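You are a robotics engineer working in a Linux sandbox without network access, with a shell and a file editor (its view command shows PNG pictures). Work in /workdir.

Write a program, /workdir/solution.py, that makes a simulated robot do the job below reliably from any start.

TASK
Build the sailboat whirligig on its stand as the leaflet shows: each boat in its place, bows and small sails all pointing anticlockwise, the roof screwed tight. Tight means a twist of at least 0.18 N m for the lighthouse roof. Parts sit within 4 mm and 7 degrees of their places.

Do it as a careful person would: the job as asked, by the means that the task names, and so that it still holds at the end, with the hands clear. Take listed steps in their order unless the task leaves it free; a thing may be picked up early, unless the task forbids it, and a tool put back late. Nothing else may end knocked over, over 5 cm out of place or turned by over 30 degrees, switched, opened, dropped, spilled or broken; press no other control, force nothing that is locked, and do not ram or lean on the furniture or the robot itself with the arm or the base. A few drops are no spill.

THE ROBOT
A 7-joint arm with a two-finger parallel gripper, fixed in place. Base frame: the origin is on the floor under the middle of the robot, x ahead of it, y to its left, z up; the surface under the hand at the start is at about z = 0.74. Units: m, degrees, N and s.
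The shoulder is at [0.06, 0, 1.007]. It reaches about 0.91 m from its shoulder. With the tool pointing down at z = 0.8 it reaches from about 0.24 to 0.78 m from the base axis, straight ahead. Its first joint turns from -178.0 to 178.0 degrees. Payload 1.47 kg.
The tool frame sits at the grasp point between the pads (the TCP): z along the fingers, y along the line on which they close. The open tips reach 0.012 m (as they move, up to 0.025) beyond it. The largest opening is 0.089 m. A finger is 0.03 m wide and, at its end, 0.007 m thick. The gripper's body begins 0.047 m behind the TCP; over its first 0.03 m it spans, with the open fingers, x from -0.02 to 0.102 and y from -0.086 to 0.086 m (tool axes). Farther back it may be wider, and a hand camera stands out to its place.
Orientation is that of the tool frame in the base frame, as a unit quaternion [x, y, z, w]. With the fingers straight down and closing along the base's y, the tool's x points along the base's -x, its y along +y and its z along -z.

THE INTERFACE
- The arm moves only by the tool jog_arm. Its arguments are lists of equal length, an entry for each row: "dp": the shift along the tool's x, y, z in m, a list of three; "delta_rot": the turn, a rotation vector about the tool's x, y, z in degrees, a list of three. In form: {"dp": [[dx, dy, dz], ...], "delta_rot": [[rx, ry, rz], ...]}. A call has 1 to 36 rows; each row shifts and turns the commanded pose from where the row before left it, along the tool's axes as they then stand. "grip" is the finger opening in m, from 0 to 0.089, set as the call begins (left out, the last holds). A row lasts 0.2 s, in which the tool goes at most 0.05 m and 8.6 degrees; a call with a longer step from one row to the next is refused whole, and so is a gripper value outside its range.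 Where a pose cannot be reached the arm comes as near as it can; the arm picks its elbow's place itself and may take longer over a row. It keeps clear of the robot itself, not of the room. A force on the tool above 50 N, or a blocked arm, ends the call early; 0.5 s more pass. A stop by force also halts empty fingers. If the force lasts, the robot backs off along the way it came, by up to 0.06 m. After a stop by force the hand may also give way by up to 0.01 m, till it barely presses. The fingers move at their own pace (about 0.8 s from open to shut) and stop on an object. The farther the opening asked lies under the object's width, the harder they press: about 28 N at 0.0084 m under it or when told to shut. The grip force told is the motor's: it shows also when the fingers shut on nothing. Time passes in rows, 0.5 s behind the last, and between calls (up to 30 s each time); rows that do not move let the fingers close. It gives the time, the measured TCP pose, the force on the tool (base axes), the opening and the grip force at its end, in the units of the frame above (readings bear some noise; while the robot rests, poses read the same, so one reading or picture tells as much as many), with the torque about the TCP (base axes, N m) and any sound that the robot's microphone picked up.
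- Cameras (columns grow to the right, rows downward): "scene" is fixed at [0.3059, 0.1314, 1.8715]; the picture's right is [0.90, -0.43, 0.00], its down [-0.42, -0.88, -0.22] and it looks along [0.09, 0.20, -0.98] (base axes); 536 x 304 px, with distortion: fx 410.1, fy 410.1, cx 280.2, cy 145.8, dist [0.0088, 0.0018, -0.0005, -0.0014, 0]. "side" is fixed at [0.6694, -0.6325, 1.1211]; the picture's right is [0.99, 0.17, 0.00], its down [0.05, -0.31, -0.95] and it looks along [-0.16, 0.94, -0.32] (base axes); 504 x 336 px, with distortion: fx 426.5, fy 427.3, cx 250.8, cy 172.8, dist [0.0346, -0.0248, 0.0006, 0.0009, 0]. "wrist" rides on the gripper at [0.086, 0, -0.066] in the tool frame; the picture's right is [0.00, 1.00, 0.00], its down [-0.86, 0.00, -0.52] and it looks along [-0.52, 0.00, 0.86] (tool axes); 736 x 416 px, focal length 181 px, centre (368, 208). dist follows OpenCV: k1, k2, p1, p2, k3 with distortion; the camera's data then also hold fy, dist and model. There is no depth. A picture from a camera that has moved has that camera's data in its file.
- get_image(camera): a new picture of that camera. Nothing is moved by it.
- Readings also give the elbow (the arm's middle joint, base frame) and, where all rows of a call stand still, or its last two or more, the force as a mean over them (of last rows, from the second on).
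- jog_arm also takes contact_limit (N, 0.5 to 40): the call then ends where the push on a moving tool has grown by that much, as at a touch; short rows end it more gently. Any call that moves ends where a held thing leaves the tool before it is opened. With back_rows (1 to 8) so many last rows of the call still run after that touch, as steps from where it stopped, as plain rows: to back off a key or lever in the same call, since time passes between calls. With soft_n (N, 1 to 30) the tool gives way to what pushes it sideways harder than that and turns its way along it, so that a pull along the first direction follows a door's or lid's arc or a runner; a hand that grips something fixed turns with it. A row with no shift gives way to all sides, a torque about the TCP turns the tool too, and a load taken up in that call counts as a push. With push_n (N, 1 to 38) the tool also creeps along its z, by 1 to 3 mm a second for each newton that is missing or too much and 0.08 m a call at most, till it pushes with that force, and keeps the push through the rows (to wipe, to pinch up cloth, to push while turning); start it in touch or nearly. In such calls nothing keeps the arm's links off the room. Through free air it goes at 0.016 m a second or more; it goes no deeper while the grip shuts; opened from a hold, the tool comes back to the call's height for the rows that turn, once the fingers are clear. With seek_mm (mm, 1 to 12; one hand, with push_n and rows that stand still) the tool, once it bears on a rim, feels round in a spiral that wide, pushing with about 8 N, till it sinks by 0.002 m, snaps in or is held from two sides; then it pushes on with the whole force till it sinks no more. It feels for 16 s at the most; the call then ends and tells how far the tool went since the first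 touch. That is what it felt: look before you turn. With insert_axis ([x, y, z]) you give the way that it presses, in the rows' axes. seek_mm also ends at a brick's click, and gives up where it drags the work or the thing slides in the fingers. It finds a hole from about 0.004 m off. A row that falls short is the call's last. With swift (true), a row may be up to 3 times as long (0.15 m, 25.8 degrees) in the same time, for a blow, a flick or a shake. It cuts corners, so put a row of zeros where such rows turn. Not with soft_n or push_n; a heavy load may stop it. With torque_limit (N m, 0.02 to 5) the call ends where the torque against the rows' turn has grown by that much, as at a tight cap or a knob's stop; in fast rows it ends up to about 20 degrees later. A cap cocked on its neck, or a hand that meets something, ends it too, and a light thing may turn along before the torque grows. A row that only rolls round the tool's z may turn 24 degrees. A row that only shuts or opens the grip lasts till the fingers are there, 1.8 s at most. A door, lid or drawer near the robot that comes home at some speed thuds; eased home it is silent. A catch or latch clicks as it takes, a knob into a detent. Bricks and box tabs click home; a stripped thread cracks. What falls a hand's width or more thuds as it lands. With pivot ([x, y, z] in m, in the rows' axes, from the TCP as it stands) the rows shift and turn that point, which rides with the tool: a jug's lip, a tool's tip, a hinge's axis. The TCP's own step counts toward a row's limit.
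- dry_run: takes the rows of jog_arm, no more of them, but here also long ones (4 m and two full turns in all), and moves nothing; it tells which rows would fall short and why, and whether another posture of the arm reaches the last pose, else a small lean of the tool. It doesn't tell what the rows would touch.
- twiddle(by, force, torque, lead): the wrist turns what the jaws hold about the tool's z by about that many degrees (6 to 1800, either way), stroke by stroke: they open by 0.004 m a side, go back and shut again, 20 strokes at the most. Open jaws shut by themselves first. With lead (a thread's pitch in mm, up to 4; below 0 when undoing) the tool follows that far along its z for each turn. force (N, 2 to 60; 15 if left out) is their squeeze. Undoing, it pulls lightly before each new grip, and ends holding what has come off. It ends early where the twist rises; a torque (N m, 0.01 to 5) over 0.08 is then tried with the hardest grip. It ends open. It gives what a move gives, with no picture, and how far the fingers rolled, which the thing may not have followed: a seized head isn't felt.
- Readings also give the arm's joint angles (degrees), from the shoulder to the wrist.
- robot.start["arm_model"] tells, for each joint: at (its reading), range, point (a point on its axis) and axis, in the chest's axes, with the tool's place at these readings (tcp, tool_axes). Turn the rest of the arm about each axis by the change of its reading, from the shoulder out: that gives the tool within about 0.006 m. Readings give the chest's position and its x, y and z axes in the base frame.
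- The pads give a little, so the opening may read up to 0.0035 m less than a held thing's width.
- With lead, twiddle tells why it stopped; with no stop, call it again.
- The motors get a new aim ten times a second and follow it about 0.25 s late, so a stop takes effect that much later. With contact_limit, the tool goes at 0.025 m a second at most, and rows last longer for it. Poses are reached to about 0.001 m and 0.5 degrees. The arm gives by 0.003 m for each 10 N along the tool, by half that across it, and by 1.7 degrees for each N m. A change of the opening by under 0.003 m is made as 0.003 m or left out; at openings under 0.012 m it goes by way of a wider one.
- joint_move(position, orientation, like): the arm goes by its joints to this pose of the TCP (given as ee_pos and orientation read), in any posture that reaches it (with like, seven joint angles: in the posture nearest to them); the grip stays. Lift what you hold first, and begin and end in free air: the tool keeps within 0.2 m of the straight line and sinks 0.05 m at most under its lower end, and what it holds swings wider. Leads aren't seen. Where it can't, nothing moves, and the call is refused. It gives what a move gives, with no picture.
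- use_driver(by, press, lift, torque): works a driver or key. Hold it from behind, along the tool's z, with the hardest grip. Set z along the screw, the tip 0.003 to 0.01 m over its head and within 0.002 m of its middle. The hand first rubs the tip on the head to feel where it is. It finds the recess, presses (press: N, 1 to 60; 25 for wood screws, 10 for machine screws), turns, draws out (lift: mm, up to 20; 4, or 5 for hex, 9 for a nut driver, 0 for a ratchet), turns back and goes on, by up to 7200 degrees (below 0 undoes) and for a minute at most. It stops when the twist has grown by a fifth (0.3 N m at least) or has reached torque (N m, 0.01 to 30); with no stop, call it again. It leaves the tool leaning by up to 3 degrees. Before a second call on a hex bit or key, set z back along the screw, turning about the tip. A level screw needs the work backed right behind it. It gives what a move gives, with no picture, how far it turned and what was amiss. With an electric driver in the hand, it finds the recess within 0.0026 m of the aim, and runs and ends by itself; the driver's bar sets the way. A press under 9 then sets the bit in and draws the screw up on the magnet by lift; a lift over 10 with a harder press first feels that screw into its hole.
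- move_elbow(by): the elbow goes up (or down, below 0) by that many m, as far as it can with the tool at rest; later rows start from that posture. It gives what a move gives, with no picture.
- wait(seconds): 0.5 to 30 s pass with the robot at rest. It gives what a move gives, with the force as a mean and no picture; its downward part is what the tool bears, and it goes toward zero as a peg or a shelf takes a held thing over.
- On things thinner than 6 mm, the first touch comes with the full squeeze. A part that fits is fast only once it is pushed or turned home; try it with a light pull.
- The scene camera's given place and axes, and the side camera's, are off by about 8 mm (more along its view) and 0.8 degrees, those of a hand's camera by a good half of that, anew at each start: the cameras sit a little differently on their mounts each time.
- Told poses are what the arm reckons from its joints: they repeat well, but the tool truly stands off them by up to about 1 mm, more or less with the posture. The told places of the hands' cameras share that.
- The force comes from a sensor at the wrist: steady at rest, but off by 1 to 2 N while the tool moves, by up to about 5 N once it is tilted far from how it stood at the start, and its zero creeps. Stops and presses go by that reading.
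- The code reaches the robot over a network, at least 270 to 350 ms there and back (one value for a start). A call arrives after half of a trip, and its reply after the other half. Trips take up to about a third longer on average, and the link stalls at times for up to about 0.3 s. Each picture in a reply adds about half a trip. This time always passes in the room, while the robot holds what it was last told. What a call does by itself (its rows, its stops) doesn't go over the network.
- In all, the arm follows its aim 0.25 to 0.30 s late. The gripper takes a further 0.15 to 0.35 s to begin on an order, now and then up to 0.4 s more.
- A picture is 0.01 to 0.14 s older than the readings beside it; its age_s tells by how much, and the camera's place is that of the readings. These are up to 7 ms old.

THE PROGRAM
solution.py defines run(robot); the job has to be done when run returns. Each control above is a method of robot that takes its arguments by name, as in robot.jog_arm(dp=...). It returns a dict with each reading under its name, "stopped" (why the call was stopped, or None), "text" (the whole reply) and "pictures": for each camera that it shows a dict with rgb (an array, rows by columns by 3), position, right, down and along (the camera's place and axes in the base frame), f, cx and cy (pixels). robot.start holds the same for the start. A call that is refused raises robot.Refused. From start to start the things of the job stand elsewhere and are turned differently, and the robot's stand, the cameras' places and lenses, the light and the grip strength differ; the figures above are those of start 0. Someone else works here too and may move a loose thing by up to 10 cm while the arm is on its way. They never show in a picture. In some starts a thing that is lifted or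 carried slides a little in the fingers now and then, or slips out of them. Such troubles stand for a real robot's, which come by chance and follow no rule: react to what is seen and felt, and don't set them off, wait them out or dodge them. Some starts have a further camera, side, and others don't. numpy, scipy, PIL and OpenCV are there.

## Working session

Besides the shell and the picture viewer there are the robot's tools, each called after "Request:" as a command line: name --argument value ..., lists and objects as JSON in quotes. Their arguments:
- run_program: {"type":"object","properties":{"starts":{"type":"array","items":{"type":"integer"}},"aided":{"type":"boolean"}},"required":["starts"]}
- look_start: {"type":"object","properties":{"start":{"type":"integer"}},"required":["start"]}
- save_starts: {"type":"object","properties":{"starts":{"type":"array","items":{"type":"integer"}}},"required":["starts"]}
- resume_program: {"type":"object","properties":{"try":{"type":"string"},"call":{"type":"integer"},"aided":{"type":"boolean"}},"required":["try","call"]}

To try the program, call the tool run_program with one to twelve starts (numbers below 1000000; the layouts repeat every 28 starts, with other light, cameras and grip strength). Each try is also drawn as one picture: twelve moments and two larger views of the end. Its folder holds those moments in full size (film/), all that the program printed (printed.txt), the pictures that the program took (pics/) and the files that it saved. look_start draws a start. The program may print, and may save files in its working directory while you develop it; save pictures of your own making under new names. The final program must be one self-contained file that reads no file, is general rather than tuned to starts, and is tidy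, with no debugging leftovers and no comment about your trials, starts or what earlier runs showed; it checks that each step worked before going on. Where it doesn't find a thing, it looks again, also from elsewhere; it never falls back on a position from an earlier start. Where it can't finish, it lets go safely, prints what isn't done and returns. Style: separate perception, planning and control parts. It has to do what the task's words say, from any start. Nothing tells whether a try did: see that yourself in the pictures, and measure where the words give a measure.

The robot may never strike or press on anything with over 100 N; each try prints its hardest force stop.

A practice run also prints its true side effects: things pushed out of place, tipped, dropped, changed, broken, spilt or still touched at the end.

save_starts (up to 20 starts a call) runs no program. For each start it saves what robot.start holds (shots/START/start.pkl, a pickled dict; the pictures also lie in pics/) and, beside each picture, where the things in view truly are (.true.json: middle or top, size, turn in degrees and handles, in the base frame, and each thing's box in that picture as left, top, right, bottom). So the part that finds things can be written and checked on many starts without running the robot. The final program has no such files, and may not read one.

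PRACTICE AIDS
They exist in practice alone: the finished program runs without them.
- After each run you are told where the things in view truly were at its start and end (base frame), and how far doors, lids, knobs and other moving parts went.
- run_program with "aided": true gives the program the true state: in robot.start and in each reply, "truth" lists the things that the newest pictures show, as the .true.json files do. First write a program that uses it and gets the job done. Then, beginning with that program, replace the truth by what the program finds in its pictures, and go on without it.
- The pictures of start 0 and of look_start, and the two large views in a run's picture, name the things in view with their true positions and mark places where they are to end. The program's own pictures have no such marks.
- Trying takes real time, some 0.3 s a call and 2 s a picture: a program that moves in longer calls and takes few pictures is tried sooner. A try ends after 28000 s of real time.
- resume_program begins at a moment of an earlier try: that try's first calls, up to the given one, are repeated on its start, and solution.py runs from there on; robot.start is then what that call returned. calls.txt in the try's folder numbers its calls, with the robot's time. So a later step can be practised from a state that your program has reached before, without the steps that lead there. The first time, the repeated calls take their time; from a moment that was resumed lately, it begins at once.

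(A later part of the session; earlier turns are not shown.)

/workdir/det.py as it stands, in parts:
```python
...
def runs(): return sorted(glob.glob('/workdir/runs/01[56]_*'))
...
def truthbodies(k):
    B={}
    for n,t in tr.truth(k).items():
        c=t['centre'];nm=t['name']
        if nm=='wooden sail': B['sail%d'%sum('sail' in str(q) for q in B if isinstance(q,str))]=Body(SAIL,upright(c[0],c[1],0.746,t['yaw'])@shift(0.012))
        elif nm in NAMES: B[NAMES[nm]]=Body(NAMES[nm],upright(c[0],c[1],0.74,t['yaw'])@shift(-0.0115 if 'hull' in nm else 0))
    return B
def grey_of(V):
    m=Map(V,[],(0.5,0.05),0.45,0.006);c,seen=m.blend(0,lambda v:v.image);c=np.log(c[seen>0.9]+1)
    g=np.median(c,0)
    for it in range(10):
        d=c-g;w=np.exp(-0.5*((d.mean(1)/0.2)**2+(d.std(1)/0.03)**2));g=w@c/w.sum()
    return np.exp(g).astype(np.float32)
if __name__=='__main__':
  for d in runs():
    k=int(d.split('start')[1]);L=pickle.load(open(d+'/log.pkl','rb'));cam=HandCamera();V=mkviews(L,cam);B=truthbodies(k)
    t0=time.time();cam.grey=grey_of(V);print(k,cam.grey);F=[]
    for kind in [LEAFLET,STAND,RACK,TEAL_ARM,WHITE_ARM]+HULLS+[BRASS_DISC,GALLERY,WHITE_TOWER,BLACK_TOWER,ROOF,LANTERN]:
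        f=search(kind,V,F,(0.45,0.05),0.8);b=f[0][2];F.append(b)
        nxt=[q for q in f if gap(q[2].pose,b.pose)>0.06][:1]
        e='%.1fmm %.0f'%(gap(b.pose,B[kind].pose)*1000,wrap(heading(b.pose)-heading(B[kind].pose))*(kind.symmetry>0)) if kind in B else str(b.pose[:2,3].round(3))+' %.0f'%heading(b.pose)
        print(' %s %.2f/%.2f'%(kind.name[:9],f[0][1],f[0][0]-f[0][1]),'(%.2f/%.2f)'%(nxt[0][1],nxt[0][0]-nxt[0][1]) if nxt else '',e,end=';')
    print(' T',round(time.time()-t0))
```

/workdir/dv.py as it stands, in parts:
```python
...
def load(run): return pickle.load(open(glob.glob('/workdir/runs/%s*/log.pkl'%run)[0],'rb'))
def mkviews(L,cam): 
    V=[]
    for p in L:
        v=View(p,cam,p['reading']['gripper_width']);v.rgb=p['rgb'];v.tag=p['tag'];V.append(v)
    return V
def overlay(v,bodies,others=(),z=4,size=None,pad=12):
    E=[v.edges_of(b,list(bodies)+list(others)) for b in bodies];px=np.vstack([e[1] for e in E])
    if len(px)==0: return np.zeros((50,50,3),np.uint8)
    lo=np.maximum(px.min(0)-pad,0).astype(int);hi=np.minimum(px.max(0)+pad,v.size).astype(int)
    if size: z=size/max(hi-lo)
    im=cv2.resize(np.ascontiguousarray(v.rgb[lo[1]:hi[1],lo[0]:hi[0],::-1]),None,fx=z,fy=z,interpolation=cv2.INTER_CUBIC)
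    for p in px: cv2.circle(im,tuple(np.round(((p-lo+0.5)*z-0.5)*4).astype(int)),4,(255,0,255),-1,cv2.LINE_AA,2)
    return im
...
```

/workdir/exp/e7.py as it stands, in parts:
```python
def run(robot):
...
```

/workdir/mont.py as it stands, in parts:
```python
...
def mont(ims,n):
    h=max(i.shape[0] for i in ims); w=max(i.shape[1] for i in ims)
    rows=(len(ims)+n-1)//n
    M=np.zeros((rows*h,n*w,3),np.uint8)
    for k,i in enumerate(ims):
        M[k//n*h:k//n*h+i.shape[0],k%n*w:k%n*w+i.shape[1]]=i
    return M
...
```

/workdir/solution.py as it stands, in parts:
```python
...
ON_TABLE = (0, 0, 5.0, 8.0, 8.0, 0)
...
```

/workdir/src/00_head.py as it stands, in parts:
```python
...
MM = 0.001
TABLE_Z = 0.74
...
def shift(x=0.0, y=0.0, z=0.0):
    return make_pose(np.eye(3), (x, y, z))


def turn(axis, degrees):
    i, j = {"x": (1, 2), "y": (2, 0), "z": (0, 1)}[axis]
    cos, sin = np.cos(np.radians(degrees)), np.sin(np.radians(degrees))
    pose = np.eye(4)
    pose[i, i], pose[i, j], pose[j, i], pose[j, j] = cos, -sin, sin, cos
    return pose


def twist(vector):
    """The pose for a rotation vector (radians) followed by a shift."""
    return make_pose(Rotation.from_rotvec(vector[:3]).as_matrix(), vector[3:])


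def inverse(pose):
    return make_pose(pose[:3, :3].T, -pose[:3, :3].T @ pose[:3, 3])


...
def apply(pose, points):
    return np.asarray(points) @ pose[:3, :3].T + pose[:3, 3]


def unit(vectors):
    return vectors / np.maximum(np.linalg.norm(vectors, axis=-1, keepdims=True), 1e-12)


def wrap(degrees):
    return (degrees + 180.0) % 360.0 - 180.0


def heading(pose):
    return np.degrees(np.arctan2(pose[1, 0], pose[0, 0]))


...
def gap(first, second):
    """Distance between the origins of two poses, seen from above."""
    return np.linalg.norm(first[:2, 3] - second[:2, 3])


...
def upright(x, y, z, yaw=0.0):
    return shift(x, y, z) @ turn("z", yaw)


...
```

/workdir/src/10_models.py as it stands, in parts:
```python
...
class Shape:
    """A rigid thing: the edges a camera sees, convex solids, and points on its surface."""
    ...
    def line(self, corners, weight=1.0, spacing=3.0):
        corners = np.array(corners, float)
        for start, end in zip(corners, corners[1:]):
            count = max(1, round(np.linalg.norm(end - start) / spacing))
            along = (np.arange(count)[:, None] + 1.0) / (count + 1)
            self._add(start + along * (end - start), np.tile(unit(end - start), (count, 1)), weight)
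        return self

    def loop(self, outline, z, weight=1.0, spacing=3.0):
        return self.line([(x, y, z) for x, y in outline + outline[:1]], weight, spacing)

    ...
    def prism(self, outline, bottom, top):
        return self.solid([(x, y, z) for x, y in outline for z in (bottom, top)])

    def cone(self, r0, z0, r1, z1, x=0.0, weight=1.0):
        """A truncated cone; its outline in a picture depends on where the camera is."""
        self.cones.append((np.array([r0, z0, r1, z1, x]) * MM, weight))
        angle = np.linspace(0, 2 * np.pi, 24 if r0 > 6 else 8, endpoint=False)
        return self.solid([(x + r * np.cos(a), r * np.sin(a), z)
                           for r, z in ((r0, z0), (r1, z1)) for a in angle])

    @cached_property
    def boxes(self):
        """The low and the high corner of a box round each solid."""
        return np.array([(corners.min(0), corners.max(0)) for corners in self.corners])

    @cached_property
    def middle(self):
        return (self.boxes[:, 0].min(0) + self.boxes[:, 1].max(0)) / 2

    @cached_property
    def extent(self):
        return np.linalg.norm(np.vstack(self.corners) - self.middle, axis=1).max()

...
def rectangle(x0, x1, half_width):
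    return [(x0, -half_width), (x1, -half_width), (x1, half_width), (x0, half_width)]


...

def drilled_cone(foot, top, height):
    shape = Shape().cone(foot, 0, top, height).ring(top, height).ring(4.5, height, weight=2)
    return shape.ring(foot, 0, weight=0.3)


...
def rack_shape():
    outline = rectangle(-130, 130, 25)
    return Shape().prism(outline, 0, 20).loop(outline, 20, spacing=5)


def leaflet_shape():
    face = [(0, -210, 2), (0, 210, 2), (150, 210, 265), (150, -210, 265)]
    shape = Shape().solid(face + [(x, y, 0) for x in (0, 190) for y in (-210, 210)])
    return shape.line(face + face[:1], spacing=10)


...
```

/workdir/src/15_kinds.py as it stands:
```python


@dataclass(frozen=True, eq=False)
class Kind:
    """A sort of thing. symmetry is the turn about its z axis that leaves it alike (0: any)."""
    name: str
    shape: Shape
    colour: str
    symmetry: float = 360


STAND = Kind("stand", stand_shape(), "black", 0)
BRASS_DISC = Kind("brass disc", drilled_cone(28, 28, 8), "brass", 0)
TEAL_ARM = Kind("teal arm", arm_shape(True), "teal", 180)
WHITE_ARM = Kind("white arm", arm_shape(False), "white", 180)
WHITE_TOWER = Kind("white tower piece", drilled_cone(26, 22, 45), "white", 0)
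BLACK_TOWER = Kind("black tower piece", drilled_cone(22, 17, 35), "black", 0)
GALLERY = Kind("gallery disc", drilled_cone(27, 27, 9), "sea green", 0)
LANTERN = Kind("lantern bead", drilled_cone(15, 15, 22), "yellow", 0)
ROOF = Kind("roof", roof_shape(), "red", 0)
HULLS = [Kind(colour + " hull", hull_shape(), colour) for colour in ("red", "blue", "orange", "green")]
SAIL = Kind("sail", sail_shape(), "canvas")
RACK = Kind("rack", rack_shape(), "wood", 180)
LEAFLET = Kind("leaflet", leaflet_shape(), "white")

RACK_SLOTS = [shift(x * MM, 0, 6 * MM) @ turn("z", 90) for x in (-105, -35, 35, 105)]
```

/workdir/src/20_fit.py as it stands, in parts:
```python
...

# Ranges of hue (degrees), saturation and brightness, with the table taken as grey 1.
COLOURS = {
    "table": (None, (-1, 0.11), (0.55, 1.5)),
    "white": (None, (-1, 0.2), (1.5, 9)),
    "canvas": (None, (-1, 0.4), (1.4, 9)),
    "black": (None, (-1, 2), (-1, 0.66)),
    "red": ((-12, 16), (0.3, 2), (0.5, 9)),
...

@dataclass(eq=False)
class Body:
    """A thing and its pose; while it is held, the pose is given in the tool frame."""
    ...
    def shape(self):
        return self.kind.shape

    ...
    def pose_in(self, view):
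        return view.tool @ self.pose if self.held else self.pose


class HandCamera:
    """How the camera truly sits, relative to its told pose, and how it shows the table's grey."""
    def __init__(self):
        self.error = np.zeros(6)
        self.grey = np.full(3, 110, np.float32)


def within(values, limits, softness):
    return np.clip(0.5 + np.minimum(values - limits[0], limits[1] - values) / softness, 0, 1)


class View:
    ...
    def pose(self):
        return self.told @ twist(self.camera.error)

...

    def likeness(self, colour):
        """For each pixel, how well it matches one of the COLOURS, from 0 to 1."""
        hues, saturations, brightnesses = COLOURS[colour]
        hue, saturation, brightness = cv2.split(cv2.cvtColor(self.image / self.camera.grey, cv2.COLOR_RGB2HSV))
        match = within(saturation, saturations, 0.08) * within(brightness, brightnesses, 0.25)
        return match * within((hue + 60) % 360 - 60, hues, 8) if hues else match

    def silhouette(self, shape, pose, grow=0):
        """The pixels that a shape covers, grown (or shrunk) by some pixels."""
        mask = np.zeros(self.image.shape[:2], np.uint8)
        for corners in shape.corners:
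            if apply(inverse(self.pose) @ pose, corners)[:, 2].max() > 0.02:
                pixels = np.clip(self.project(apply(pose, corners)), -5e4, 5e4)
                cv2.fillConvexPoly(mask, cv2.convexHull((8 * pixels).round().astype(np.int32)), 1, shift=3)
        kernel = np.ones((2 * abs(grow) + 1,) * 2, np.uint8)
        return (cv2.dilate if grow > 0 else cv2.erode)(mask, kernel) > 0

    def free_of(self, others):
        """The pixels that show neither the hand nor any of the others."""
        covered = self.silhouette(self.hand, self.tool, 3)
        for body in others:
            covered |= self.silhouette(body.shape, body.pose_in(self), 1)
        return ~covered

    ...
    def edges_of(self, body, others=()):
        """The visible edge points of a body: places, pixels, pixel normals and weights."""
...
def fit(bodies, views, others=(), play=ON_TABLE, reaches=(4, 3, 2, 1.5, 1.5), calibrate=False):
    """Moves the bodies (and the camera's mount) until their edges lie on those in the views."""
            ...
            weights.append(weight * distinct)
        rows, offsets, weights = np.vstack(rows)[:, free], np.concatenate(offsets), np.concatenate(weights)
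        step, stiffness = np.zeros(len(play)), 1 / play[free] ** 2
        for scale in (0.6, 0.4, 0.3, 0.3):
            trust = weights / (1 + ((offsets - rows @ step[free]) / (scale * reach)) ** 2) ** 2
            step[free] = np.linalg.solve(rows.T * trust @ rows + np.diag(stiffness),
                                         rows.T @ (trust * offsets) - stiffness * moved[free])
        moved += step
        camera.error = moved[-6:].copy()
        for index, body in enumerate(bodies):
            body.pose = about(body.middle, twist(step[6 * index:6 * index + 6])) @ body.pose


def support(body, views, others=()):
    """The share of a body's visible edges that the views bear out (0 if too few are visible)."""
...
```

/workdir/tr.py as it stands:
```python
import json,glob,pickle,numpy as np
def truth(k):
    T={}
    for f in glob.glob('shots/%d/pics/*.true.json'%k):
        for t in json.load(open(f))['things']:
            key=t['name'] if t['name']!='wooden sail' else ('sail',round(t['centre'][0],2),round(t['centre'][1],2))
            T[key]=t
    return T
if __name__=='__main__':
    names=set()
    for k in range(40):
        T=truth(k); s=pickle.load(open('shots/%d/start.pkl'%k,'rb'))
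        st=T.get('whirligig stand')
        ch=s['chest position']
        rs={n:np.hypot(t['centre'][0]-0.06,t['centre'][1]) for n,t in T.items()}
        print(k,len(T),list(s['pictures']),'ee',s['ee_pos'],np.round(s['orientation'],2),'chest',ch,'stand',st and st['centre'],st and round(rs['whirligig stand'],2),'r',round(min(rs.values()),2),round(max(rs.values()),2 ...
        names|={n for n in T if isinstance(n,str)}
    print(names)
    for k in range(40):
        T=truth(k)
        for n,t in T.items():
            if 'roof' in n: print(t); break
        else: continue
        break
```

View /workdir/v/a.png

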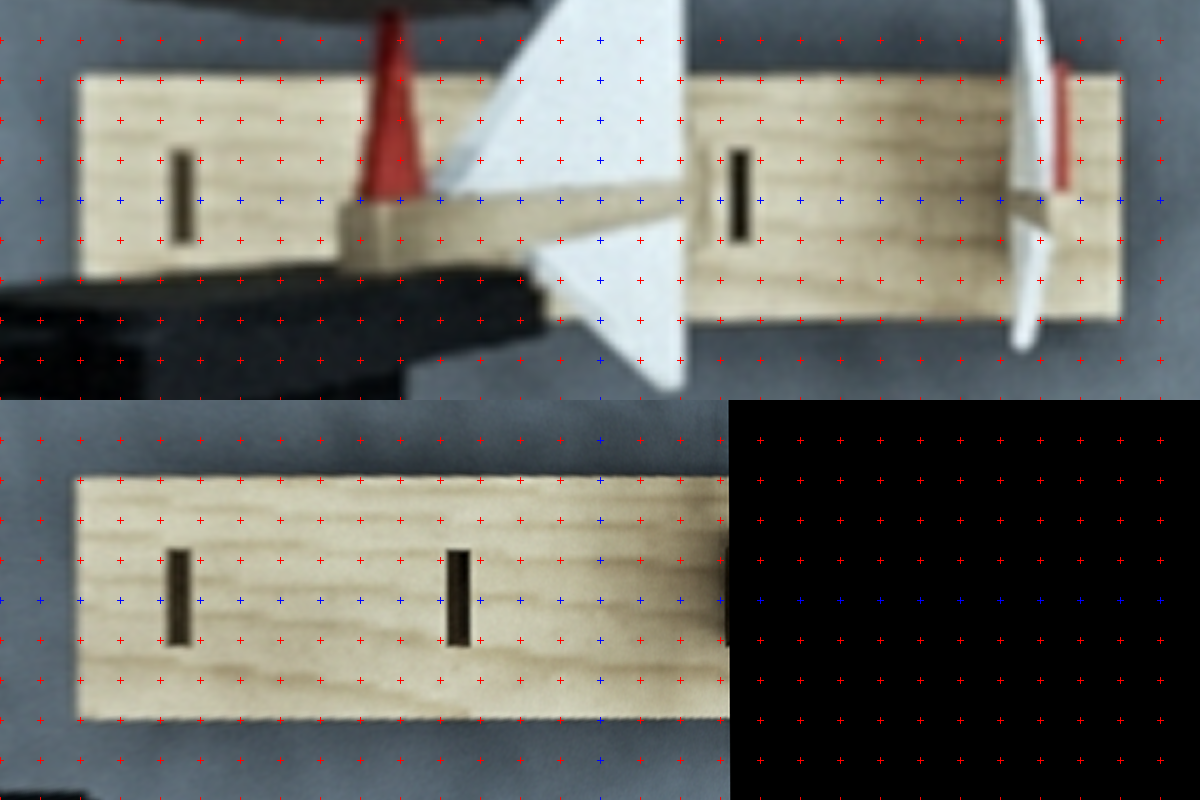

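```bash
cd /workdir && python3 - <<'EOF'
s=open('src/10_models.py').read()
s=s.replace('''    outline = rectangle(-130, 130, 25)
    return Shape().prism(outline, 0, 20).loop(outline, 20, spacing=5)
''','''    shape = Shape().prism(rectangle(-130, 130, 30), 0, 20).loop(rectangle(-130, 130, 30), 20, spacing=5)
    for x in SLOT_PLACES:
        shape.loop(rectangle(x - 3.1, x + 3.1, 12.2), 20, weight=0.5)
    return shape
''')
s=s.replace('''

def drilled_cone(''','''SLOT_PLACES = (-105, -35, 35, 105)


def drilled_cone(''',1)
open('src/10_models.py','w').write(s)
s=open('src/15_kinds.py').read()
s=s.replace('for x in (-105, -35, 35, 105)','for x in SLOT_PLACES').replace('leaflet_shape(), "white"','leaflet_shape(), "paper"')
open('src/15_kinds.py','w').write(s)
s=open('src/20_fit.py').read()
s=s.replace('''    "white": (None, (-1, 0.2), (1.5, 9)),
''','''    "white": (None, (-1, 0.29), (1.5, 9)),
    "paper": (None, (-1, 0.3), (1.17, 9)),
''').replace('''"black": (None, (-1, 2), (-1, 0.66))''','''"black": (None, (-1, 2), (-1, 0.6))''')
s=s.replace('''        hues, saturations, brightnesses = COLOURS[colour]
        hue, saturation, brightness = cv2.split(cv2.cvtColor(self.image / self.camera.grey, cv2.COLOR_RGB2HSV))
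''','''        hues, saturations, brightnesses = COLOURS[colour]
        hue, saturation, brightness = self.tints
''')
s=s.replace('''    def likeness(self, colour):''','''    @cached_property
    def tints(self):
        return cv2.split(cv2.cvtColor(self.image / self.camera.grey, cv2.COLOR_RGB2HSV))

    def likeness(self, colour):''')
open('src/20_fit.py','w').write(s)
EOF
sed -n '/^SAIL_PANELS/,/^def drilled/p' src/10_models.py
cat > src/30_find.py <<'EOF'


def colour_match(body, views, others=()):
    """How much more of its colour the views show within a body's outline than round it."""
    sums, others = np.zeros(4), [other for other in others if other is not body]
    for view in views:
        free, likeness = view.free_of(others), view.likeness(body.kind.colour)
        inside, near, wide = (view.silhouette(body.shape, body.pose_in(view), grow) & free for grow in (0, 2, 5))
        sums += likeness[inside].sum(), inside.sum(), likeness[wide & ~near].sum(), (wide & ~near).sum()
    return sums[0] / max(sums[1], 30) - 0.6 * sums[2] / max(sums[3], 30)


def evidence(body, views, others=()):
    """How well edges and colour bear a body out: about 0.7 where it is, 0.3 where it isn't."""
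    return (support(body, views, others) + colour_match(body, views, others)) / 2


def nearest_views(views, body, count=3):
    """The views that show most of a body's edges from closest by."""
    def merit(view):
        return len(view.edges_of(body)[0]) / np.linalg.norm(view.pose[:3, 3] - body.middle) ** 2
    return sorted(views, key=merit, reverse=True)[:count]


class Map:
    """A square of the table seen from above, pieced together from several views."""

    def __init__(self, views, others, centre, half_side, cell=3 * MM):
        steps = np.arange(-half_side, half_side, cell)
        self.places = np.stack(np.meshgrid(centre[0] + steps, centre[1] + steps), -1)
        self.cell, self.views = cell, []
        for view in views:
            pixels = np.dstack(np.meshgrid(*map(np.arange, view.size)))
            rays = unit(np.dstack([pixels - view.centre, np.full(pixels.shape[:2], view.focal)]))
            steepness = np.maximum(-rays @ view.pose[2, :3], 0)
            weight = view.free_of(others) * steepness ** 8 / (view.pose[2, 3] - TABLE_Z) ** 2
            self.views.append((view, np.float32(weight[..., None])))

    def blend(self, height, layers_of):
        """Lays image layers onto the plane at a height; the last layer tells what was seen at all."""
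        plane = shift(*self.places[0, 0], TABLE_Z + height) @ np.diag([self.cell, self.cell, 1, 1])
        total = 0.0
        for view, weight in self.views:
            lens = np.array([[view.focal, 0, view.centre[0]], [0, view.focal, view.centre[1]], [0, 0, 1]])
            homography = lens @ (inverse(view.pose) @ plane)[:3, [0, 1, 3]]
            total = total + cv2.warpPerspective(np.dstack([layers_of(view) * weight, weight]), homography,
                                                self.places.shape[:2], flags=cv2.WARP_INVERSE_MAP + cv2.INTER_LINEAR)
        return total / (total[..., -1:] + 1e-3)

    def colours(self, height, *names):
        return self.blend(height, lambda view: np.dstack([view.likeness(name) for name in names]))

    def stamp(self, solids, pose, half_side):
        """Which cells of a square round the origin the solids cover, seen from above."""
        half = int(half_side / self.cell)
        covered = np.zeros((2 * half + 1,) * 2, np.uint8)
        for corners in solids:
            cells = half + apply(pose, corners)[:, :2] / self.cell
            cv2.fillConvexPoly(covered, cv2.convexHull((8 * cells).round().astype(np.int32)), 1, shift=3)
        return covered

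    def matches(self, colour, height, template, yaws, count):
        """The best poses for a template, which gives for a yaw the cells within and round a thing."""
        own, table, _ = cv2.split(self.colours(height, colour, "table"))
        best, best_yaw = np.full(own.shape, -1.0), np.zeros(own.shape)
        for yaw in yaws:
            score = sum(cv2.filter2D(layer, -1, np.float32(cells / cells.sum()), borderType=cv2.BORDER_CONSTANT)
                        for layer, cells in zip((own, 0.7 * (table - own)), template(yaw)))
            best_yaw[score > best], best = yaw, np.maximum(score, best)
        for _ in range(count):
            index = np.unravel_index(best.argmax(), best.shape)
            if best[index] > 0.75:
                yield best[index], upright(*self.places[index], TABLE_Z, best_yaw[index])
            best[np.linalg.norm(self.places - self.places[index], axis=2) < 0.03] = -1

    def likely_poses(self, kind, rest):
        """Where a thing may lie in one of its rest poses."""
        rest = shift(*-apply(rest, kind.shape.middle)[:2]) @ rest
        base = max(kind.shape.corners, key=lambda corners: np.ptp(apply(rest, corners)[:, :2], axis=0).prod())

        def template(yaw):
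            inside = self.stamp(kind.shape.corners, turn("z", yaw) @ rest, kind.shape.extent + 0.02)
            away = cv2.distanceTransform(1 - inside, cv2.DIST_L2, 3) * self.cell
            return inside, (away > 3.5 * MM) & (away < 13 * MM)

        span = kind.symmetry if abs(rest[2, 2]) > 0.99 else 360
        yaws = np.arange(0, span, np.clip(0.6 / kind.shape.extent, 4, 15)) if span else [0.0]
        for score, place in self.matches(kind.colour, 0.7 * apply(rest, base)[:, 2].max(), template, yaws, 3):
            for yaw in (0, 180) if span == 360 else (0,):
                yield score, place @ turn("z", yaw) @ rest

    def leaflet_poses(self):
        """Where the leaflet may stand: a strip of paper with the table before and beside it."""
        def strip(yaw, x0, x1, y0, y1):
            return self.stamp([np.array(list(product((x0, x1), (y0, y1), [0]))) * MM], turn("z", yaw), 0.26)

        def template(yaw):
            sides = strip(yaw, -20, 40, 220, 250) + strip(yaw, -20, 40, -250, -220)
            return strip(yaw, 0, 40, -210, 210), strip(yaw, -25, -6, -210, 210) + 2 * sides

        return self.matches("paper", 0.0, template, np.arange(-120, 120, 3), 5)


def table_grey(views):
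    """The colour that the views show most often before the robot: that of the table."""
    layers = Map(views, [], (0.5, 0.05), 0.45, 6 * MM).blend(0, lambda view: view.image)
    colours = np.log(layers[layers[..., 3] > 0.9, :3] + 1)
    grey = np.median(colours, axis=0)
    for _ in range(10):
        weights = np.exp(-0.5 * (((colours - grey).mean(1) / 0.2) ** 2 + ((colours - grey).std(1) / 0.03) ** 2))
        grey = weights @ colours / weights.sum()
    return np.exp(grey).astype(np.float32)


def search(kind, views, others, centre, half_side):
    """Looks for a thing on the table round a point; gives the best match, or None."""
    area, found = Map(views, others, centre, half_side), []
    for score, pose in area.leaflet_poses() if kind is LEAFLET else area.likely_poses(kind, np.eye(4)):
        body = Body(kind, pose)
        close = nearest_views(views, body)
        fit([body], close, others)
        found.append((score, support(body, close, others), colour_match(body, close, others), body))
    found.sort(key=lambda item: -sum(item[:3]))
    return found
EOF
python3 - <<'EOF'
s=open('/workdir/det.py').read()
s=s[:s.index('def grey_of')]+'''if __name__=='__main__':
  for d in runs():
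    k=int(d.split('start')[1]);L=pickle.load(open(d+'/log.pkl','rb'));cam=HandCamera();V=mkviews(L,cam);B=truthbodies(k)
    t0=time.time();cam.grey=table_grey(V);print('\\n#',k,end=' ');F=[]
    for kind in [LEAFLET,STAND,RACK,TEAL_ARM,WHITE_ARM]+HULLS+[BRASS_DISC,GALLERY,WHITE_TOWER,BLACK_TOWER,ROOF,LANTERN]:
        f=search(kind,V,F,(0.45,0.05),0.8)
        if not f: print(kind.name,'NONE');continue
        b=f[0][3];F.append(b)
        nxt=[q for q in f if gap(q[3].pose,b.pose)>0.06][:1];ff=lambda q:'%.0f/%.0f/%.0f'%tuple(100*np.array(q[:3]))
        e=('BAD' if gap(b.pose,B[kind].pose)>0.015 or (kind.symmetry and abs(wrap((heading(b.pose)-heading(B[kind].pose))*360/kind.symmetry))>8) else '') if kind in B else str(b.pose[:2,3].round(2))+' %.0f'%heading(b.pose)
        print(kind.name[:7],ff(f[0]),'('+ff(nxt[0])+')' if nxt else '',e,end='; ')
    print(' T',round(time.time()-t0))
'''
open('/workdir/det.py','w').write(s)
EOF
time python3 det.py
```

```text
SAIL_PANELS = [([(-11.7, 0), (11.7, 0), (11.7, 14), (-11.7, 14)], 2.5),    # tab
               ([(-16, 14), (16, 14), (16, 22), (-16, 22)], 2.5),          # shoulder
               ([(-3.5, 22), (3.5, 22), (3.5, 128), (-3.5, 128)], 2.5),    # mast
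               ([(-60, 24), (-3.5, 22), (-3.5, 114.5)], 2.0),              # mainsail
               ([(3.5, 22), (36, 24), (3.5, 92.5)], 2.0),                  # small sail
               ([(-3.5, 116), (-3.5, 127), (-22.5, 121.5)], 1.5)]          # flag
SLOT_PLACES = (-105, -35, 35, 105)


def drilled_cone(foot, top, height):

# 22 leaflet 134/63/60 (115/17/21) [0.58 0.54] 51; stand 153/75/79 (95/20/49) ; rack 116/74/75 (106/25/35) [0.14 0.65] 27; teal ar 147/78/90  ; white a 144/76/80  ; red hul 137/87/89 (107/32/31) ; blue hu 144/76/84  ; orange  135/82/86 (102/27/46) ; green h 135/78/68  ; brass d 154/74/96 (116/38/47) ; gallery 153/78/88  ; white t 140/81/84 (84/32/46) ; black t 99/35/52 (87/34/27) BAD; roof 145/75/91  [0.87 0.13] 0; lantern 126/76/82  ;  T 28

# 0 leaflet 142/61/62 (119/36/47) [0.57 0.52] 44; stand 150/66/75 (94/10/41) ; rack 118/61/83 (113/29/47) [0.17 0.61] 58; teal ar 129/69/73 (114/34/59) ; white a 126/60/72  ; red hul 119/70/87 (110/30/37) ; blue hu 129/63/84  ; orange  125/70/91  ; green h 138/85/89  ; brass d 151/70/93 (123/51/61) ; gallery 154/81/96  ; white t 126/59/80 (82/25/35) ; black t 126/58/64 (94/17/46) ; roof 150/65/96  [0.55 0.34] 0; lantern 134/71/90  ;  T 23

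# 11 leaflet 118/31/16 (116/29/16) [0.2  0.38] -120; stand 143/71/67 (91/19/48) ; rack 116/70/76  [0.15 0.57] 42; teal ar 136/81/69  ; white a 83/36/30 (82/27/24) BAD; red hul 133/73/90 (109/28/35) ; blue hu 132/64/78  ; orange  115/68/72  ; green h 127/73/88  ; brass d 132/76/60 (114/41/41) ; gallery 151/71/61  ; white t 147/64/83 (89/28/40) ; black t 98/73/62 (84/23/33) ; roof 153/71/95  [0.52 0.18] -0; lantern 124/76/80  ;  T 27

# 14 leaflet 113/68/49 (123/23/27) [0.7  0.09] -4; stand 137/81/72 (83/31/38) ; rack 117/76/74  [0.5  0.43] 5; teal ar 144/88/79  ; white a 160/75/86  ; red hul 141/84/90 (109/36/35) ; blue hu 143/89/87  ; orange  140/87/92  ; green h 150/87/81  ; brass d 141/83/78 (109/48/36) ; gallery 152/86/94  ; white t 139/82/84 (81/39/19) ; black t 112/80/58 (89/30/44) ; roof 157/83/99  [ 0.53 -0.28] -0; lantern 130/75/71  ;  T 26

# 2 leaflet 138/83/67 (115/25/65) [ 0.7  -0.04] -3; stand 150/66/77 (93/21/40) ; rack 126/63/81  [0.53 0.28] 12; teal ar 149/82/93  ; white a 151/69/84  ; red hul 153/90/92 (110/30/33) ; blue hu 141/77/82  ; orange  137/77/82  ; green h 151/85/94  ; brass d 152/75/81 (121/29/53) ; gallery 157/79/92  ; white t 138/65/83 (80/24/49) ; black t 102/74/50 (98/18/39) ; roof 158/87/96  [ 0.43 -0.04] 0; lantern 150/77/95  ;  T 26

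# 20 leaflet 125/18/40 (129/14/30) [0.92 0.21] 57; stand 145/65/82 (103/15/47) ; rack 100/65/65  [0.24 0.58] 51; teal ar 129/70/93  ; white a 148/70/86  ; red hul 123/79/91 (109/28/40) ; blue hu 139/80/88  ; orange  127/75/87 (103/25/48) ; green h 121/69/72  ; brass d 148/67/95 (119/34/51) ; gallery 148/61/81  ; white t 136/62/90 (90/35/40) ; black t 125/62/77 (100/29/34) ; roof 143/61/94  [0.66 0.29] 0; lantern 132/68/83  ;  T 26

# 9 leaflet 130/65/54 (114/40/45) [0.46 0.62] 46; stand 149/72/88 (112/22/54) ; rack 104/62/70 (89/20/19) [0.1  0.69] 64; teal ar 122/63/81  ; white a 125/68/81 (112/36/62) ; red hul 117/67/86 (106/34/34) ; blue hu 127/65/81  ; orange  126/61/82  ; green h 123/70/81  ; brass d 125/64/75 (110/39/42) ; gallery 145/67/75  ; white t 142/53/89 (81/19/56) ; black t 133/58/77 (88/33/45) ; roof 142/69/91  [0.55 0.35] -0; lantern 127/61/78  ;  T 22
real	2m59.692s
user	3m2.403s
sys	0m1.949s
```

```bash
cd /workdir && cat > t2.py <<'EOF'
from det import *
ims=[]
def busy(v):
    g=np.log(v.image.mean(2)+8);d=np.abs(g-cv2.GaussianBlur(g,(0,0),2));return cv2.GaussianBlur(d,(0,0),3)
for d in [runs()[i] for i in (0,2,5,3)]:
    L=pickle.load(open(d+'/log.pkl','rb'));cam=HandCamera();V=mkviews(L,cam);cam.grey=table_grey(V)
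    m=Map(V,[],(0.6,0.3),0.55,0.003)
    c=m.blend(0.0,lambda v:v.image/cam.grey*110);ims.append(c[...,:3].clip(0,255).astype(np.uint8)[...,::-1])
    c=m.blend(0.0,lambda v:np.dstack([v.likeness('black'),v.likeness('table')*0.6,v.likeness('paper')]));ims.append((c[...,:3]*255).astype(np.uint8))
    c=m.blend(0.0,lambda v:np.dstack([busy(v)*15]*3));ims.append((c[...,:3]*255).clip(0,255).astype(np.uint8))
cv2.imwrite('v/a.png',mont([ims[3*j+i] for i in range(3) for j in range(4)],4))
EOF
python3 t2.py
```

```text
(no output)
```

View /workdir/v/a.png

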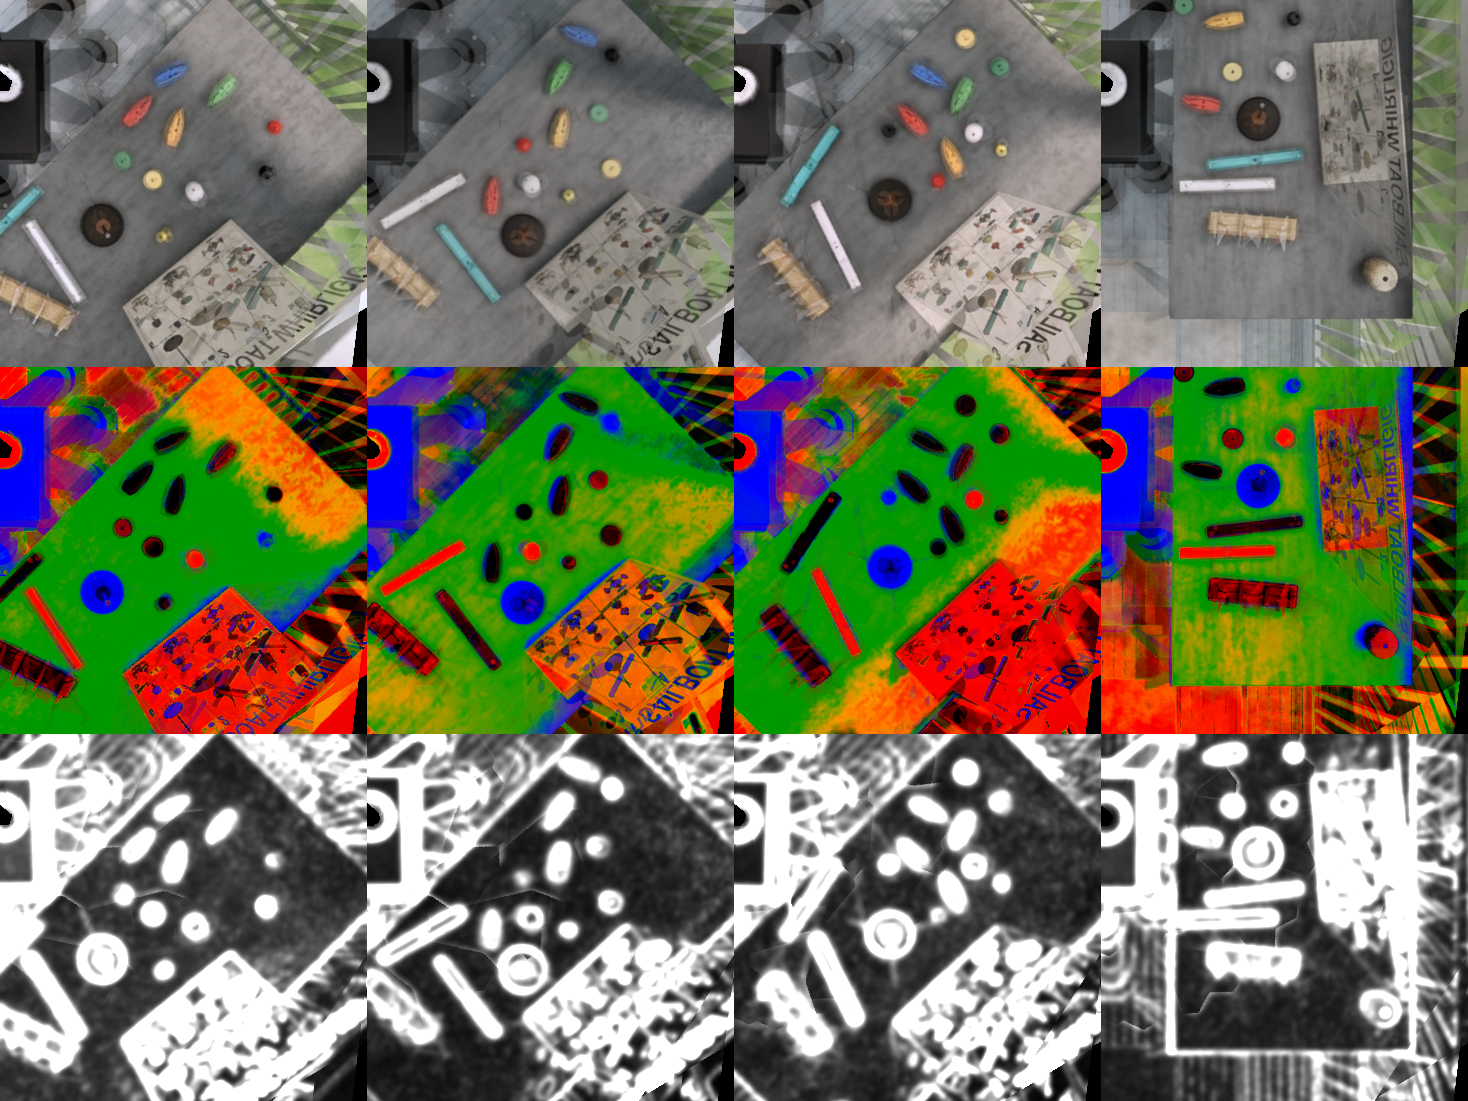

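```bash
cd /workdir && python3 - <<'EOF'
s=open('src/20_fit.py').read()
a=s.index('# Ranges of hue');b=s.index('@dataclass(eq=False)\nclass Body')
s=s[:a]+'''# Hue range (degrees), then the saturations and brightnesses (table = 1) at which a match
# is nil and full.
COLOURS = {
    "table": (None, (0.16, 0.08), (0.4, 0.6)),
    "white": (None, (0.33, 0.25), (1.1, 2.1)),
    "canvas": (None, (0.45, 0.35), (1.1, 1.8)),
    "black": (None, (9, 8), (0.95, 0.35)),
    "red": ((-12, 16), (0.25, 0.35), (0.4, 0.6)),
    "orange": ((20, 45), (0.24, 0.32), (0.8, 1.1)),
    "wood": ((18, 45), (0.11, 0.19), (0.8, 1.1)),
    "brass": ((24, 56), (0.1, 0.18), (0.6, 0.8)),
    "yellow": ((35, 62), (0.12, 0.2), (0.7, 1.0)),
    "green": ((95, 128), (0.09, 0.17), (0.5, 0.7)),
    "sea green": ((127, 160), (0.07, 0.15), (0.5, 0.7)),
    "teal": ((163, 198), (0.14, 0.22), (0.5, 0.7)),
    "blue": ((205, 236), (0.2, 0.3), (0.5, 0.7)),
}


'''+s[b:]
s=s.replace('''def within(values, limits, softness):
    return np.clip(0.5 + np.minimum(values - limits[0], limits[1] - values) / softness, 0, 1)
''','''def ramp(values, nil, full):
    return np.clip((values - nil) / (full - nil), 0, 1)
''')
a=s.index('    def likeness(self');b=s.index('    def silhouette(')
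s=s[:a]+'''    def likeness(self, colour):
        """For each pixel, how well it matches one of the COLOURS (or print), from 0 to 1."""
        if colour == "print":
            shade = np.log(self.image.mean(2) + 8)
            return ramp(cv2.GaussianBlur(abs(shade - cv2.GaussianBlur(shade, (0, 0), 2)), (0, 0), 2), 0.02, 0.04)
        hues, saturations, brightnesses = COLOURS[colour]
        hue, saturation, brightness = self.tints
        match = ramp(saturation, *saturations) * ramp(brightness, *brightnesses)
        if hues:
            match *= ramp(abs(wrap(hue - sum(hues) / 2)) - (hues[1] - hues[0]) / 2, 4, -4)
        return match

'''+s[b:]
s=s.replace('''    def free_of(self, others):
        """The pixels that show neither the hand nor any of the others."""
        covered = self.silhouette(self.hand, self.tool, 3)
''','''    @cached_property
    def hand_pixels(self):
        return self.silhouette(self.hand, self.tool, 5)

    @cached_property
    def steepness(self):
        """For each pixel, the cosine between its ray and the plumb line."""
        pixels = np.dstack(np.meshgrid(*map(np.arange, self.size)))
        rays = unit(np.dstack([pixels - self.centre, np.full(pixels.shape[:2], self.focal)]))
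        return np.maximum(-rays @ self.told[2, :3], 0).astype(np.float32)

    def free_of(self, others):
        """The pixels that show neither the hand nor any of the others."""
        covered = self.hand_pixels.copy()
''')
s=s.replace('''        return self.told @ twist(self.camera.error)''','''        return self.told @ self.camera.correction''')
s=s.replace('''        self.error = np.zeros(6)
''','''        self.error = np.zeros(6)
        self.correction = np.eye(4)
''')
s=s.replace('''        camera.error = moved[-6:].copy()
''','''        camera.error, camera.correction = moved[-6:].copy(), twist(moved[-6:])
''')
open('src/20_fit.py','w').write(s)
s=open('src/15_kinds.py').read().replace('"paper"','"print"');open('src/15_kinds.py','w').write(s)
s=open('src/30_find.py').read()
s=s.replace('''            pixels = np.dstack(np.meshgrid(*map(np.arange, view.size)))
            rays = unit(np.dstack([pixels - view.centre, np.full(pixels.shape[:2], view.focal)]))
            steepness = np.maximum(-rays @ view.pose[2, :3], 0)
            weight = view.free_of(others) * steepness ** 8 / (view.pose[2, 3] - TABLE_Z) ** 2
''','''            weight = view.free_of(others) * view.steepness ** 5 / (view.pose[2, 3] - TABLE_Z) ** 2
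''')
s=s.replace("template, yaws, 3)","template, yaws, 4)").replace("< 0.03] = -1","< 0.02] = -1").replace("0.7 * apply(rest, base)","0.65 * apply(rest, base)")
s=s.replace('''strip(yaw, -20, 40, 220, 250) + strip(yaw, -20, 40, -250, -220)
            return strip(yaw, 0, 40, -210, 210), strip(yaw, -25, -6, -210, 210) + 2 * sides''','''strip(yaw, -30, 30, 225, 255) + strip(yaw, -30, 30, -255, -225)
            return strip(yaw, -8, 60, -215, 215), strip(yaw, -32, -14, -215, 215) + sides''').replace('"paper", 0.0','"print", 0.0').replace("a strip of paper","a strip of print").replace('turn("z", yaw), 0.26)','turn("z", yaw), 0.27)')
s=s.replace("fit([body], close, others)","fit([body], close, others, reaches=(6, 4, 3, 2, 1.5))")
open('src/30_find.py','w').write(s)
s=open('det.py').read()
s=s.replace("[LEAFLET,STAND,RACK,TEAL_ARM,WHITE_ARM]+HULLS+[BRASS_DISC,GALLERY,WHITE_TOWER,BLACK_TOWER,ROOF,LANTERN]","[STAND,TEAL_ARM]+HULLS+[RACK,WHITE_ARM,LEAFLET,BRASS_DISC,GALLERY,WHITE_TOWER,ROOF,LANTERN,BLACK_TOWER]")
s=s.replace("        print(kind.name[:7]","        if kind not in B and kind not in (ROOF,RACK) or e=='BAD' or sum(f[0][:3])<2.5 or (nxt and sum(f[0][:3])-sum(nxt[0][:3])<0.6): print(kind.name[:7]")
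open('det.py','w').write(s)
EOF
time python3 det.py
```

```text
# 22 leaflet 147/63/25  [0.58 0.54] 51; black t 96/35/46 (97/24/46) BAD;  T 24

# 0 leaflet 134/59/13 (124/26/34) [0.57 0.52] 45; black t 111/61/55 (98/22/45) ;  T 28

# 11 leaflet 142/65/37  [0.67 0.46] 48; black t 97/73/54 (95/21/41) ;  T 25

# 14 leaflet 147/69/35 (139/38/37) [0.7  0.09] -4; black t 105/81/52 (93/40/46) ;  T 25

# 2 leaflet 146/84/29  [ 0.7  -0.04] -3; black t 97/74/41 (99/40/36) ;  T 26

# 20 rack 108/65/65  [0.24 0.58] 51; leaflet 138/61/40  [0.68 0.47] 46; gallery 142/61/86  BAD; black t 111/62/67 (93/15/55) ;  T 26

# 9 rack 111/62/72  [0.1  0.69] 64; leaflet 135/55/36 (130/42/31) [ 0.84 -0.01] -45; black t 120/59/63 (90/34/41) ;  T 32
real	3m5.482s
user	3m6.549s
sys	0m1.174s
```

```bash
cd /workdir && cat > t2.py <<'EOF'
from det import *
d=runs()[0];L=pickle.load(open(d+'/log.pkl','rb'));cam=HandCamera();V=mkviews(L,cam);cam.grey=table_grey(V);B=truthbodies(22)
b=B[BLACK_TOWER];print(b.pose[:3,3]);N=nearest_views(V,b,5);fit([b],N[:3]);print(b.pose[:3,3],support(b,N[:3]),colour_match(b,N[:3]))
ims=[overlay(v,[b],size=200,pad=14) for v in N]
m=Map(V,[],(0.85,0.27),0.1,0.001)
for h in (0.01,0.023,0.035):
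    c=m.colours(h,'black','black','black');ims.append((c[...,:3]*255).astype(np.uint8))
for f in search(BLACK_TOWER,V,[],(0.85,0.27),0.2): print(np.round(f[:3],2),f[3].pose[:2,3])
cv2.imwrite('v/a.png',mont(ims,8))
import cProfile,pstats
cProfile.run('search(HULLS[0],V,list(B.values())[:1],(0.45,0.05),0.8)','p.out');pstats.Stats('p.out').sort_stats('tottime').print_stats(6)
EOF
python3 t2.py | grep -v '^$' | cut -c1-150
```

```text
[0.85  0.273 0.74 ]
[0.8464 0.2674 0.74  ] 0.7164341415026303 0.3702574704031989
[0.96 0.35 0.47] [0.8332 0.261 ]
[0.86 0.43 0.36] [0.8388 0.2465]
[0.94 0.24 0.4 ] [0.8183 0.2455]
[0.88 0.23 0.31] [0.8257 0.2794]
Sun Dec 27 09:06:36 2026    p.out
         163809 function calls (163279 primitive calls) in 2.900 seconds
   Ordered by: internal time
   List reduced from 179 to 6 due to restriction <6>
   ncalls  tottime  percall  cumtime  percall filename:lineno(function)
       72    1.745    0.024    1.745    0.024 {filter2D}
       35    0.151    0.004    0.151    0.004 /workdir/src/00_head.py:70(wrap)
      608    0.129    0.000    0.279    0.000 /workdir/src/10_models.py:99(hides)
     8013    0.112    0.000    0.112    0.000 {method 'reduce' of 'numpy.ufunc' objects}
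        5    0.084    0.017    2.130    0.426 /workdir/src/30_find.py:59(matches)
       11    0.078    0.007    0.078    0.007 {warpPerspective}
```

View /workdir/v/a.png

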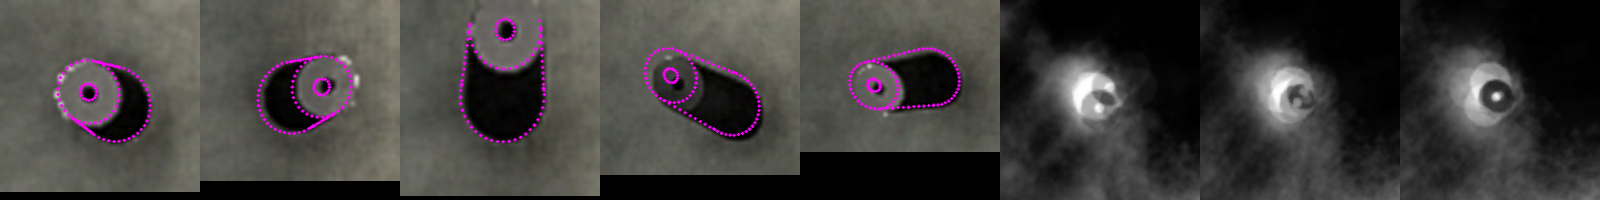

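```bash
cd /workdir && python3 - <<'EOF'
s=open('src/30_find.py').read()
s=s.replace('''        for score, place in self.matches(kind.colour, 0.65 * apply(rest, base)[:, 2].max(), template, yaws, 4):
''','''        height = apply(rest, base)[:, 2].max() * (0.3 if kind.colour == "black" else 0.7)   # black tops shine
        for score, place in self.matches(kind.colour, height, template, yaws, 4):
''')
s=s.replace("-32, -14, -215, 215) + sides","-32, -14, -215, 215) + 3 * sides").replace("np.arange(-120, 120, 3)","np.arange(-90, 120, 3)")
s=s[:s.index('def search(')]+'''def best_fit(body, starts, views, others=(), play=ON_TABLE, reaches=(4, 3, 2, 1.5)):
    """Fits a body from several starting poses and leaves it at the best; gives its support."""
    best = -1.0, body.pose
    for start in starts:
        body.pose = start
        fit([body], views, others, play, reaches)
        best = max(best, (support(body, views, others), body.pose), key=lambda item: item[0])
    body.pose = best[1]
    return best[0]


def ring_round(pose, distance):
    return [shift(*(turn("z", angle) @ shift(distance))[:3, 3]) @ pose for angle in range(0, 360, 60)]


def search(kind, views, others, centre, half_side):
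    """Looks for a thing on the table round a point; gives the best match, or None."""
    area, found = Map(views, others, centre, half_side, np.clip(kind.shape.extent / 30, 3 * MM, 6 * MM)), []
    for score, pose in area.leaflet_poses() if kind is LEAFLET else area.likely_poses(kind, np.eye(4)):
        body = Body(kind, pose)
        close = nearest_views(views, body)
        if best_fit(body, [pose], close, others, reaches=(6, 4, 3, 2, 1.5)) < 0.55 and kind.symmetry == 0:
            best_fit(body, [body.pose] + ring_round(pose, 9 * MM), close, others)
        found.append((score, support(body, close, others), colour_match(body, close, others), body))
    found.sort(key=lambda item: -sum(item[:3]) - item[1])
    return found
'''
open('src/30_find.py','w').write(s)
s=open('det.py').read()
s=s.replace("    print(' T'","""    rack=[b for b in F if b.kind is RACK][0];S=[]
    for sl in RACK_SLOTS:
        r=[]
        for fl in (0,180):
            b=Body(SAIL,rack.pose@sl@turn('z',fl));N=nearest_views(V,b,4);fit([b],N,F,play=(0,0,2,2,2,0),reaches=(2,1.5));r.append((support(b,N,F),colour_match(b,N,F),b))
        r.sort(key=lambda q:-q[0]-q[1]);b=r[0][2];t=min([B[q] for q in B if isinstance(q,str)],key=lambda t:gap(t.pose,b.pose))
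        print('sail %.2f/%.2f (%.2f/%.2f) %.0f'%(*r[0][:2],*r[1][:2],wrap(heading(b.pose)-heading(t.pose))),end=' ')
    print(' T'""")
open('det.py','w').write(s)
EOF
time python3 det.py
```

```text
# 22 leaflet 143/63/25 (129/27/41) [0.58 0.54] 51; black t 109/78/38 (97/44/39) ; sail 0.74/0.69 (0.57/0.48) -0 sail 0.72/0.64 (0.59/0.41) -0 sail 0.67/0.56 (0.58/0.30) 0 sail 0.68/0.56 (0.54/0.22) 1  T 28

# 0 leaflet 133/52/16 (123/25/32) [0.57 0.52] 43; black t 126/61/54 (98/40/45) ; sail 0.66/0.69 (0.62/0.53) 0 sail 0.63/0.70 (0.54/0.52) -1 sail 0.64/0.74 (0.53/0.30) -0 sail 0.65/0.71 (0.55/0.31) -0  T 20

# 11 leaflet 140/65/37 (123/27/45) [0.67 0.46] 48; black t 105/73/54 (97/44/45) ; sail 0.66/0.71 (0.57/0.56) 0 sail 0.58/0.50 (0.47/0.40) -0 sail 0.64/0.43 (0.52/0.23) -1 sail 0.67/0.57 (0.53/0.31) -1  T 22

# 14 leaflet 143/69/35 (131/38/36) [0.7  0.09] -4; sail 0.81/0.69 (0.61/0.22) 0 sail 0.84/0.69 (0.59/0.12) -0 sail 0.72/0.52 (0.52/0.16) 0 sail 0.76/0.67 (0.55/0.34) 1  T 25

# 2 leaflet 142/84/29  [ 0.7  -0.04] -3; black t 112/73/41 (104/45/40) ; sail 0.79/0.56 (0.59/0.27) -0 sail 0.79/0.49 (0.62/0.20) 0 sail 0.77/0.53 (0.54/0.20) -0 sail 0.76/0.58 (0.54/0.23) -0  T 27

# 20 rack 102/65/65  [0.24 0.58] 51; leaflet 134/61/40 (127/30/41) [0.68 0.47] 46; gallery 143/61/86  BAD; sail 0.56/0.40 (0.45/0.23) 0 sail 0.59/0.48 (0.54/0.41) 0 sail 0.68/0.64 (0.56/0.18) 1 sail 0.65/0.64 (0.53/0.29) 0  T 31

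# 9 rack 103/62/71  [0.1  0.69] 64; leaflet 130/68/35 (122/30/35) [0.46 0.62] 47; black t 127/59/63 (92/33/43) ; sail 0.70/0.64 (0.64/0.32) -1 sail 0.68/0.64 (0.61/0.35) -2 sail 0.71/0.64 (0.64/0.32) -1 sail 0.77/0.67 (0.64/0.31) -2  T 27
real	3m1.587s
user	2m59.689s
sys	0m1.111s
```

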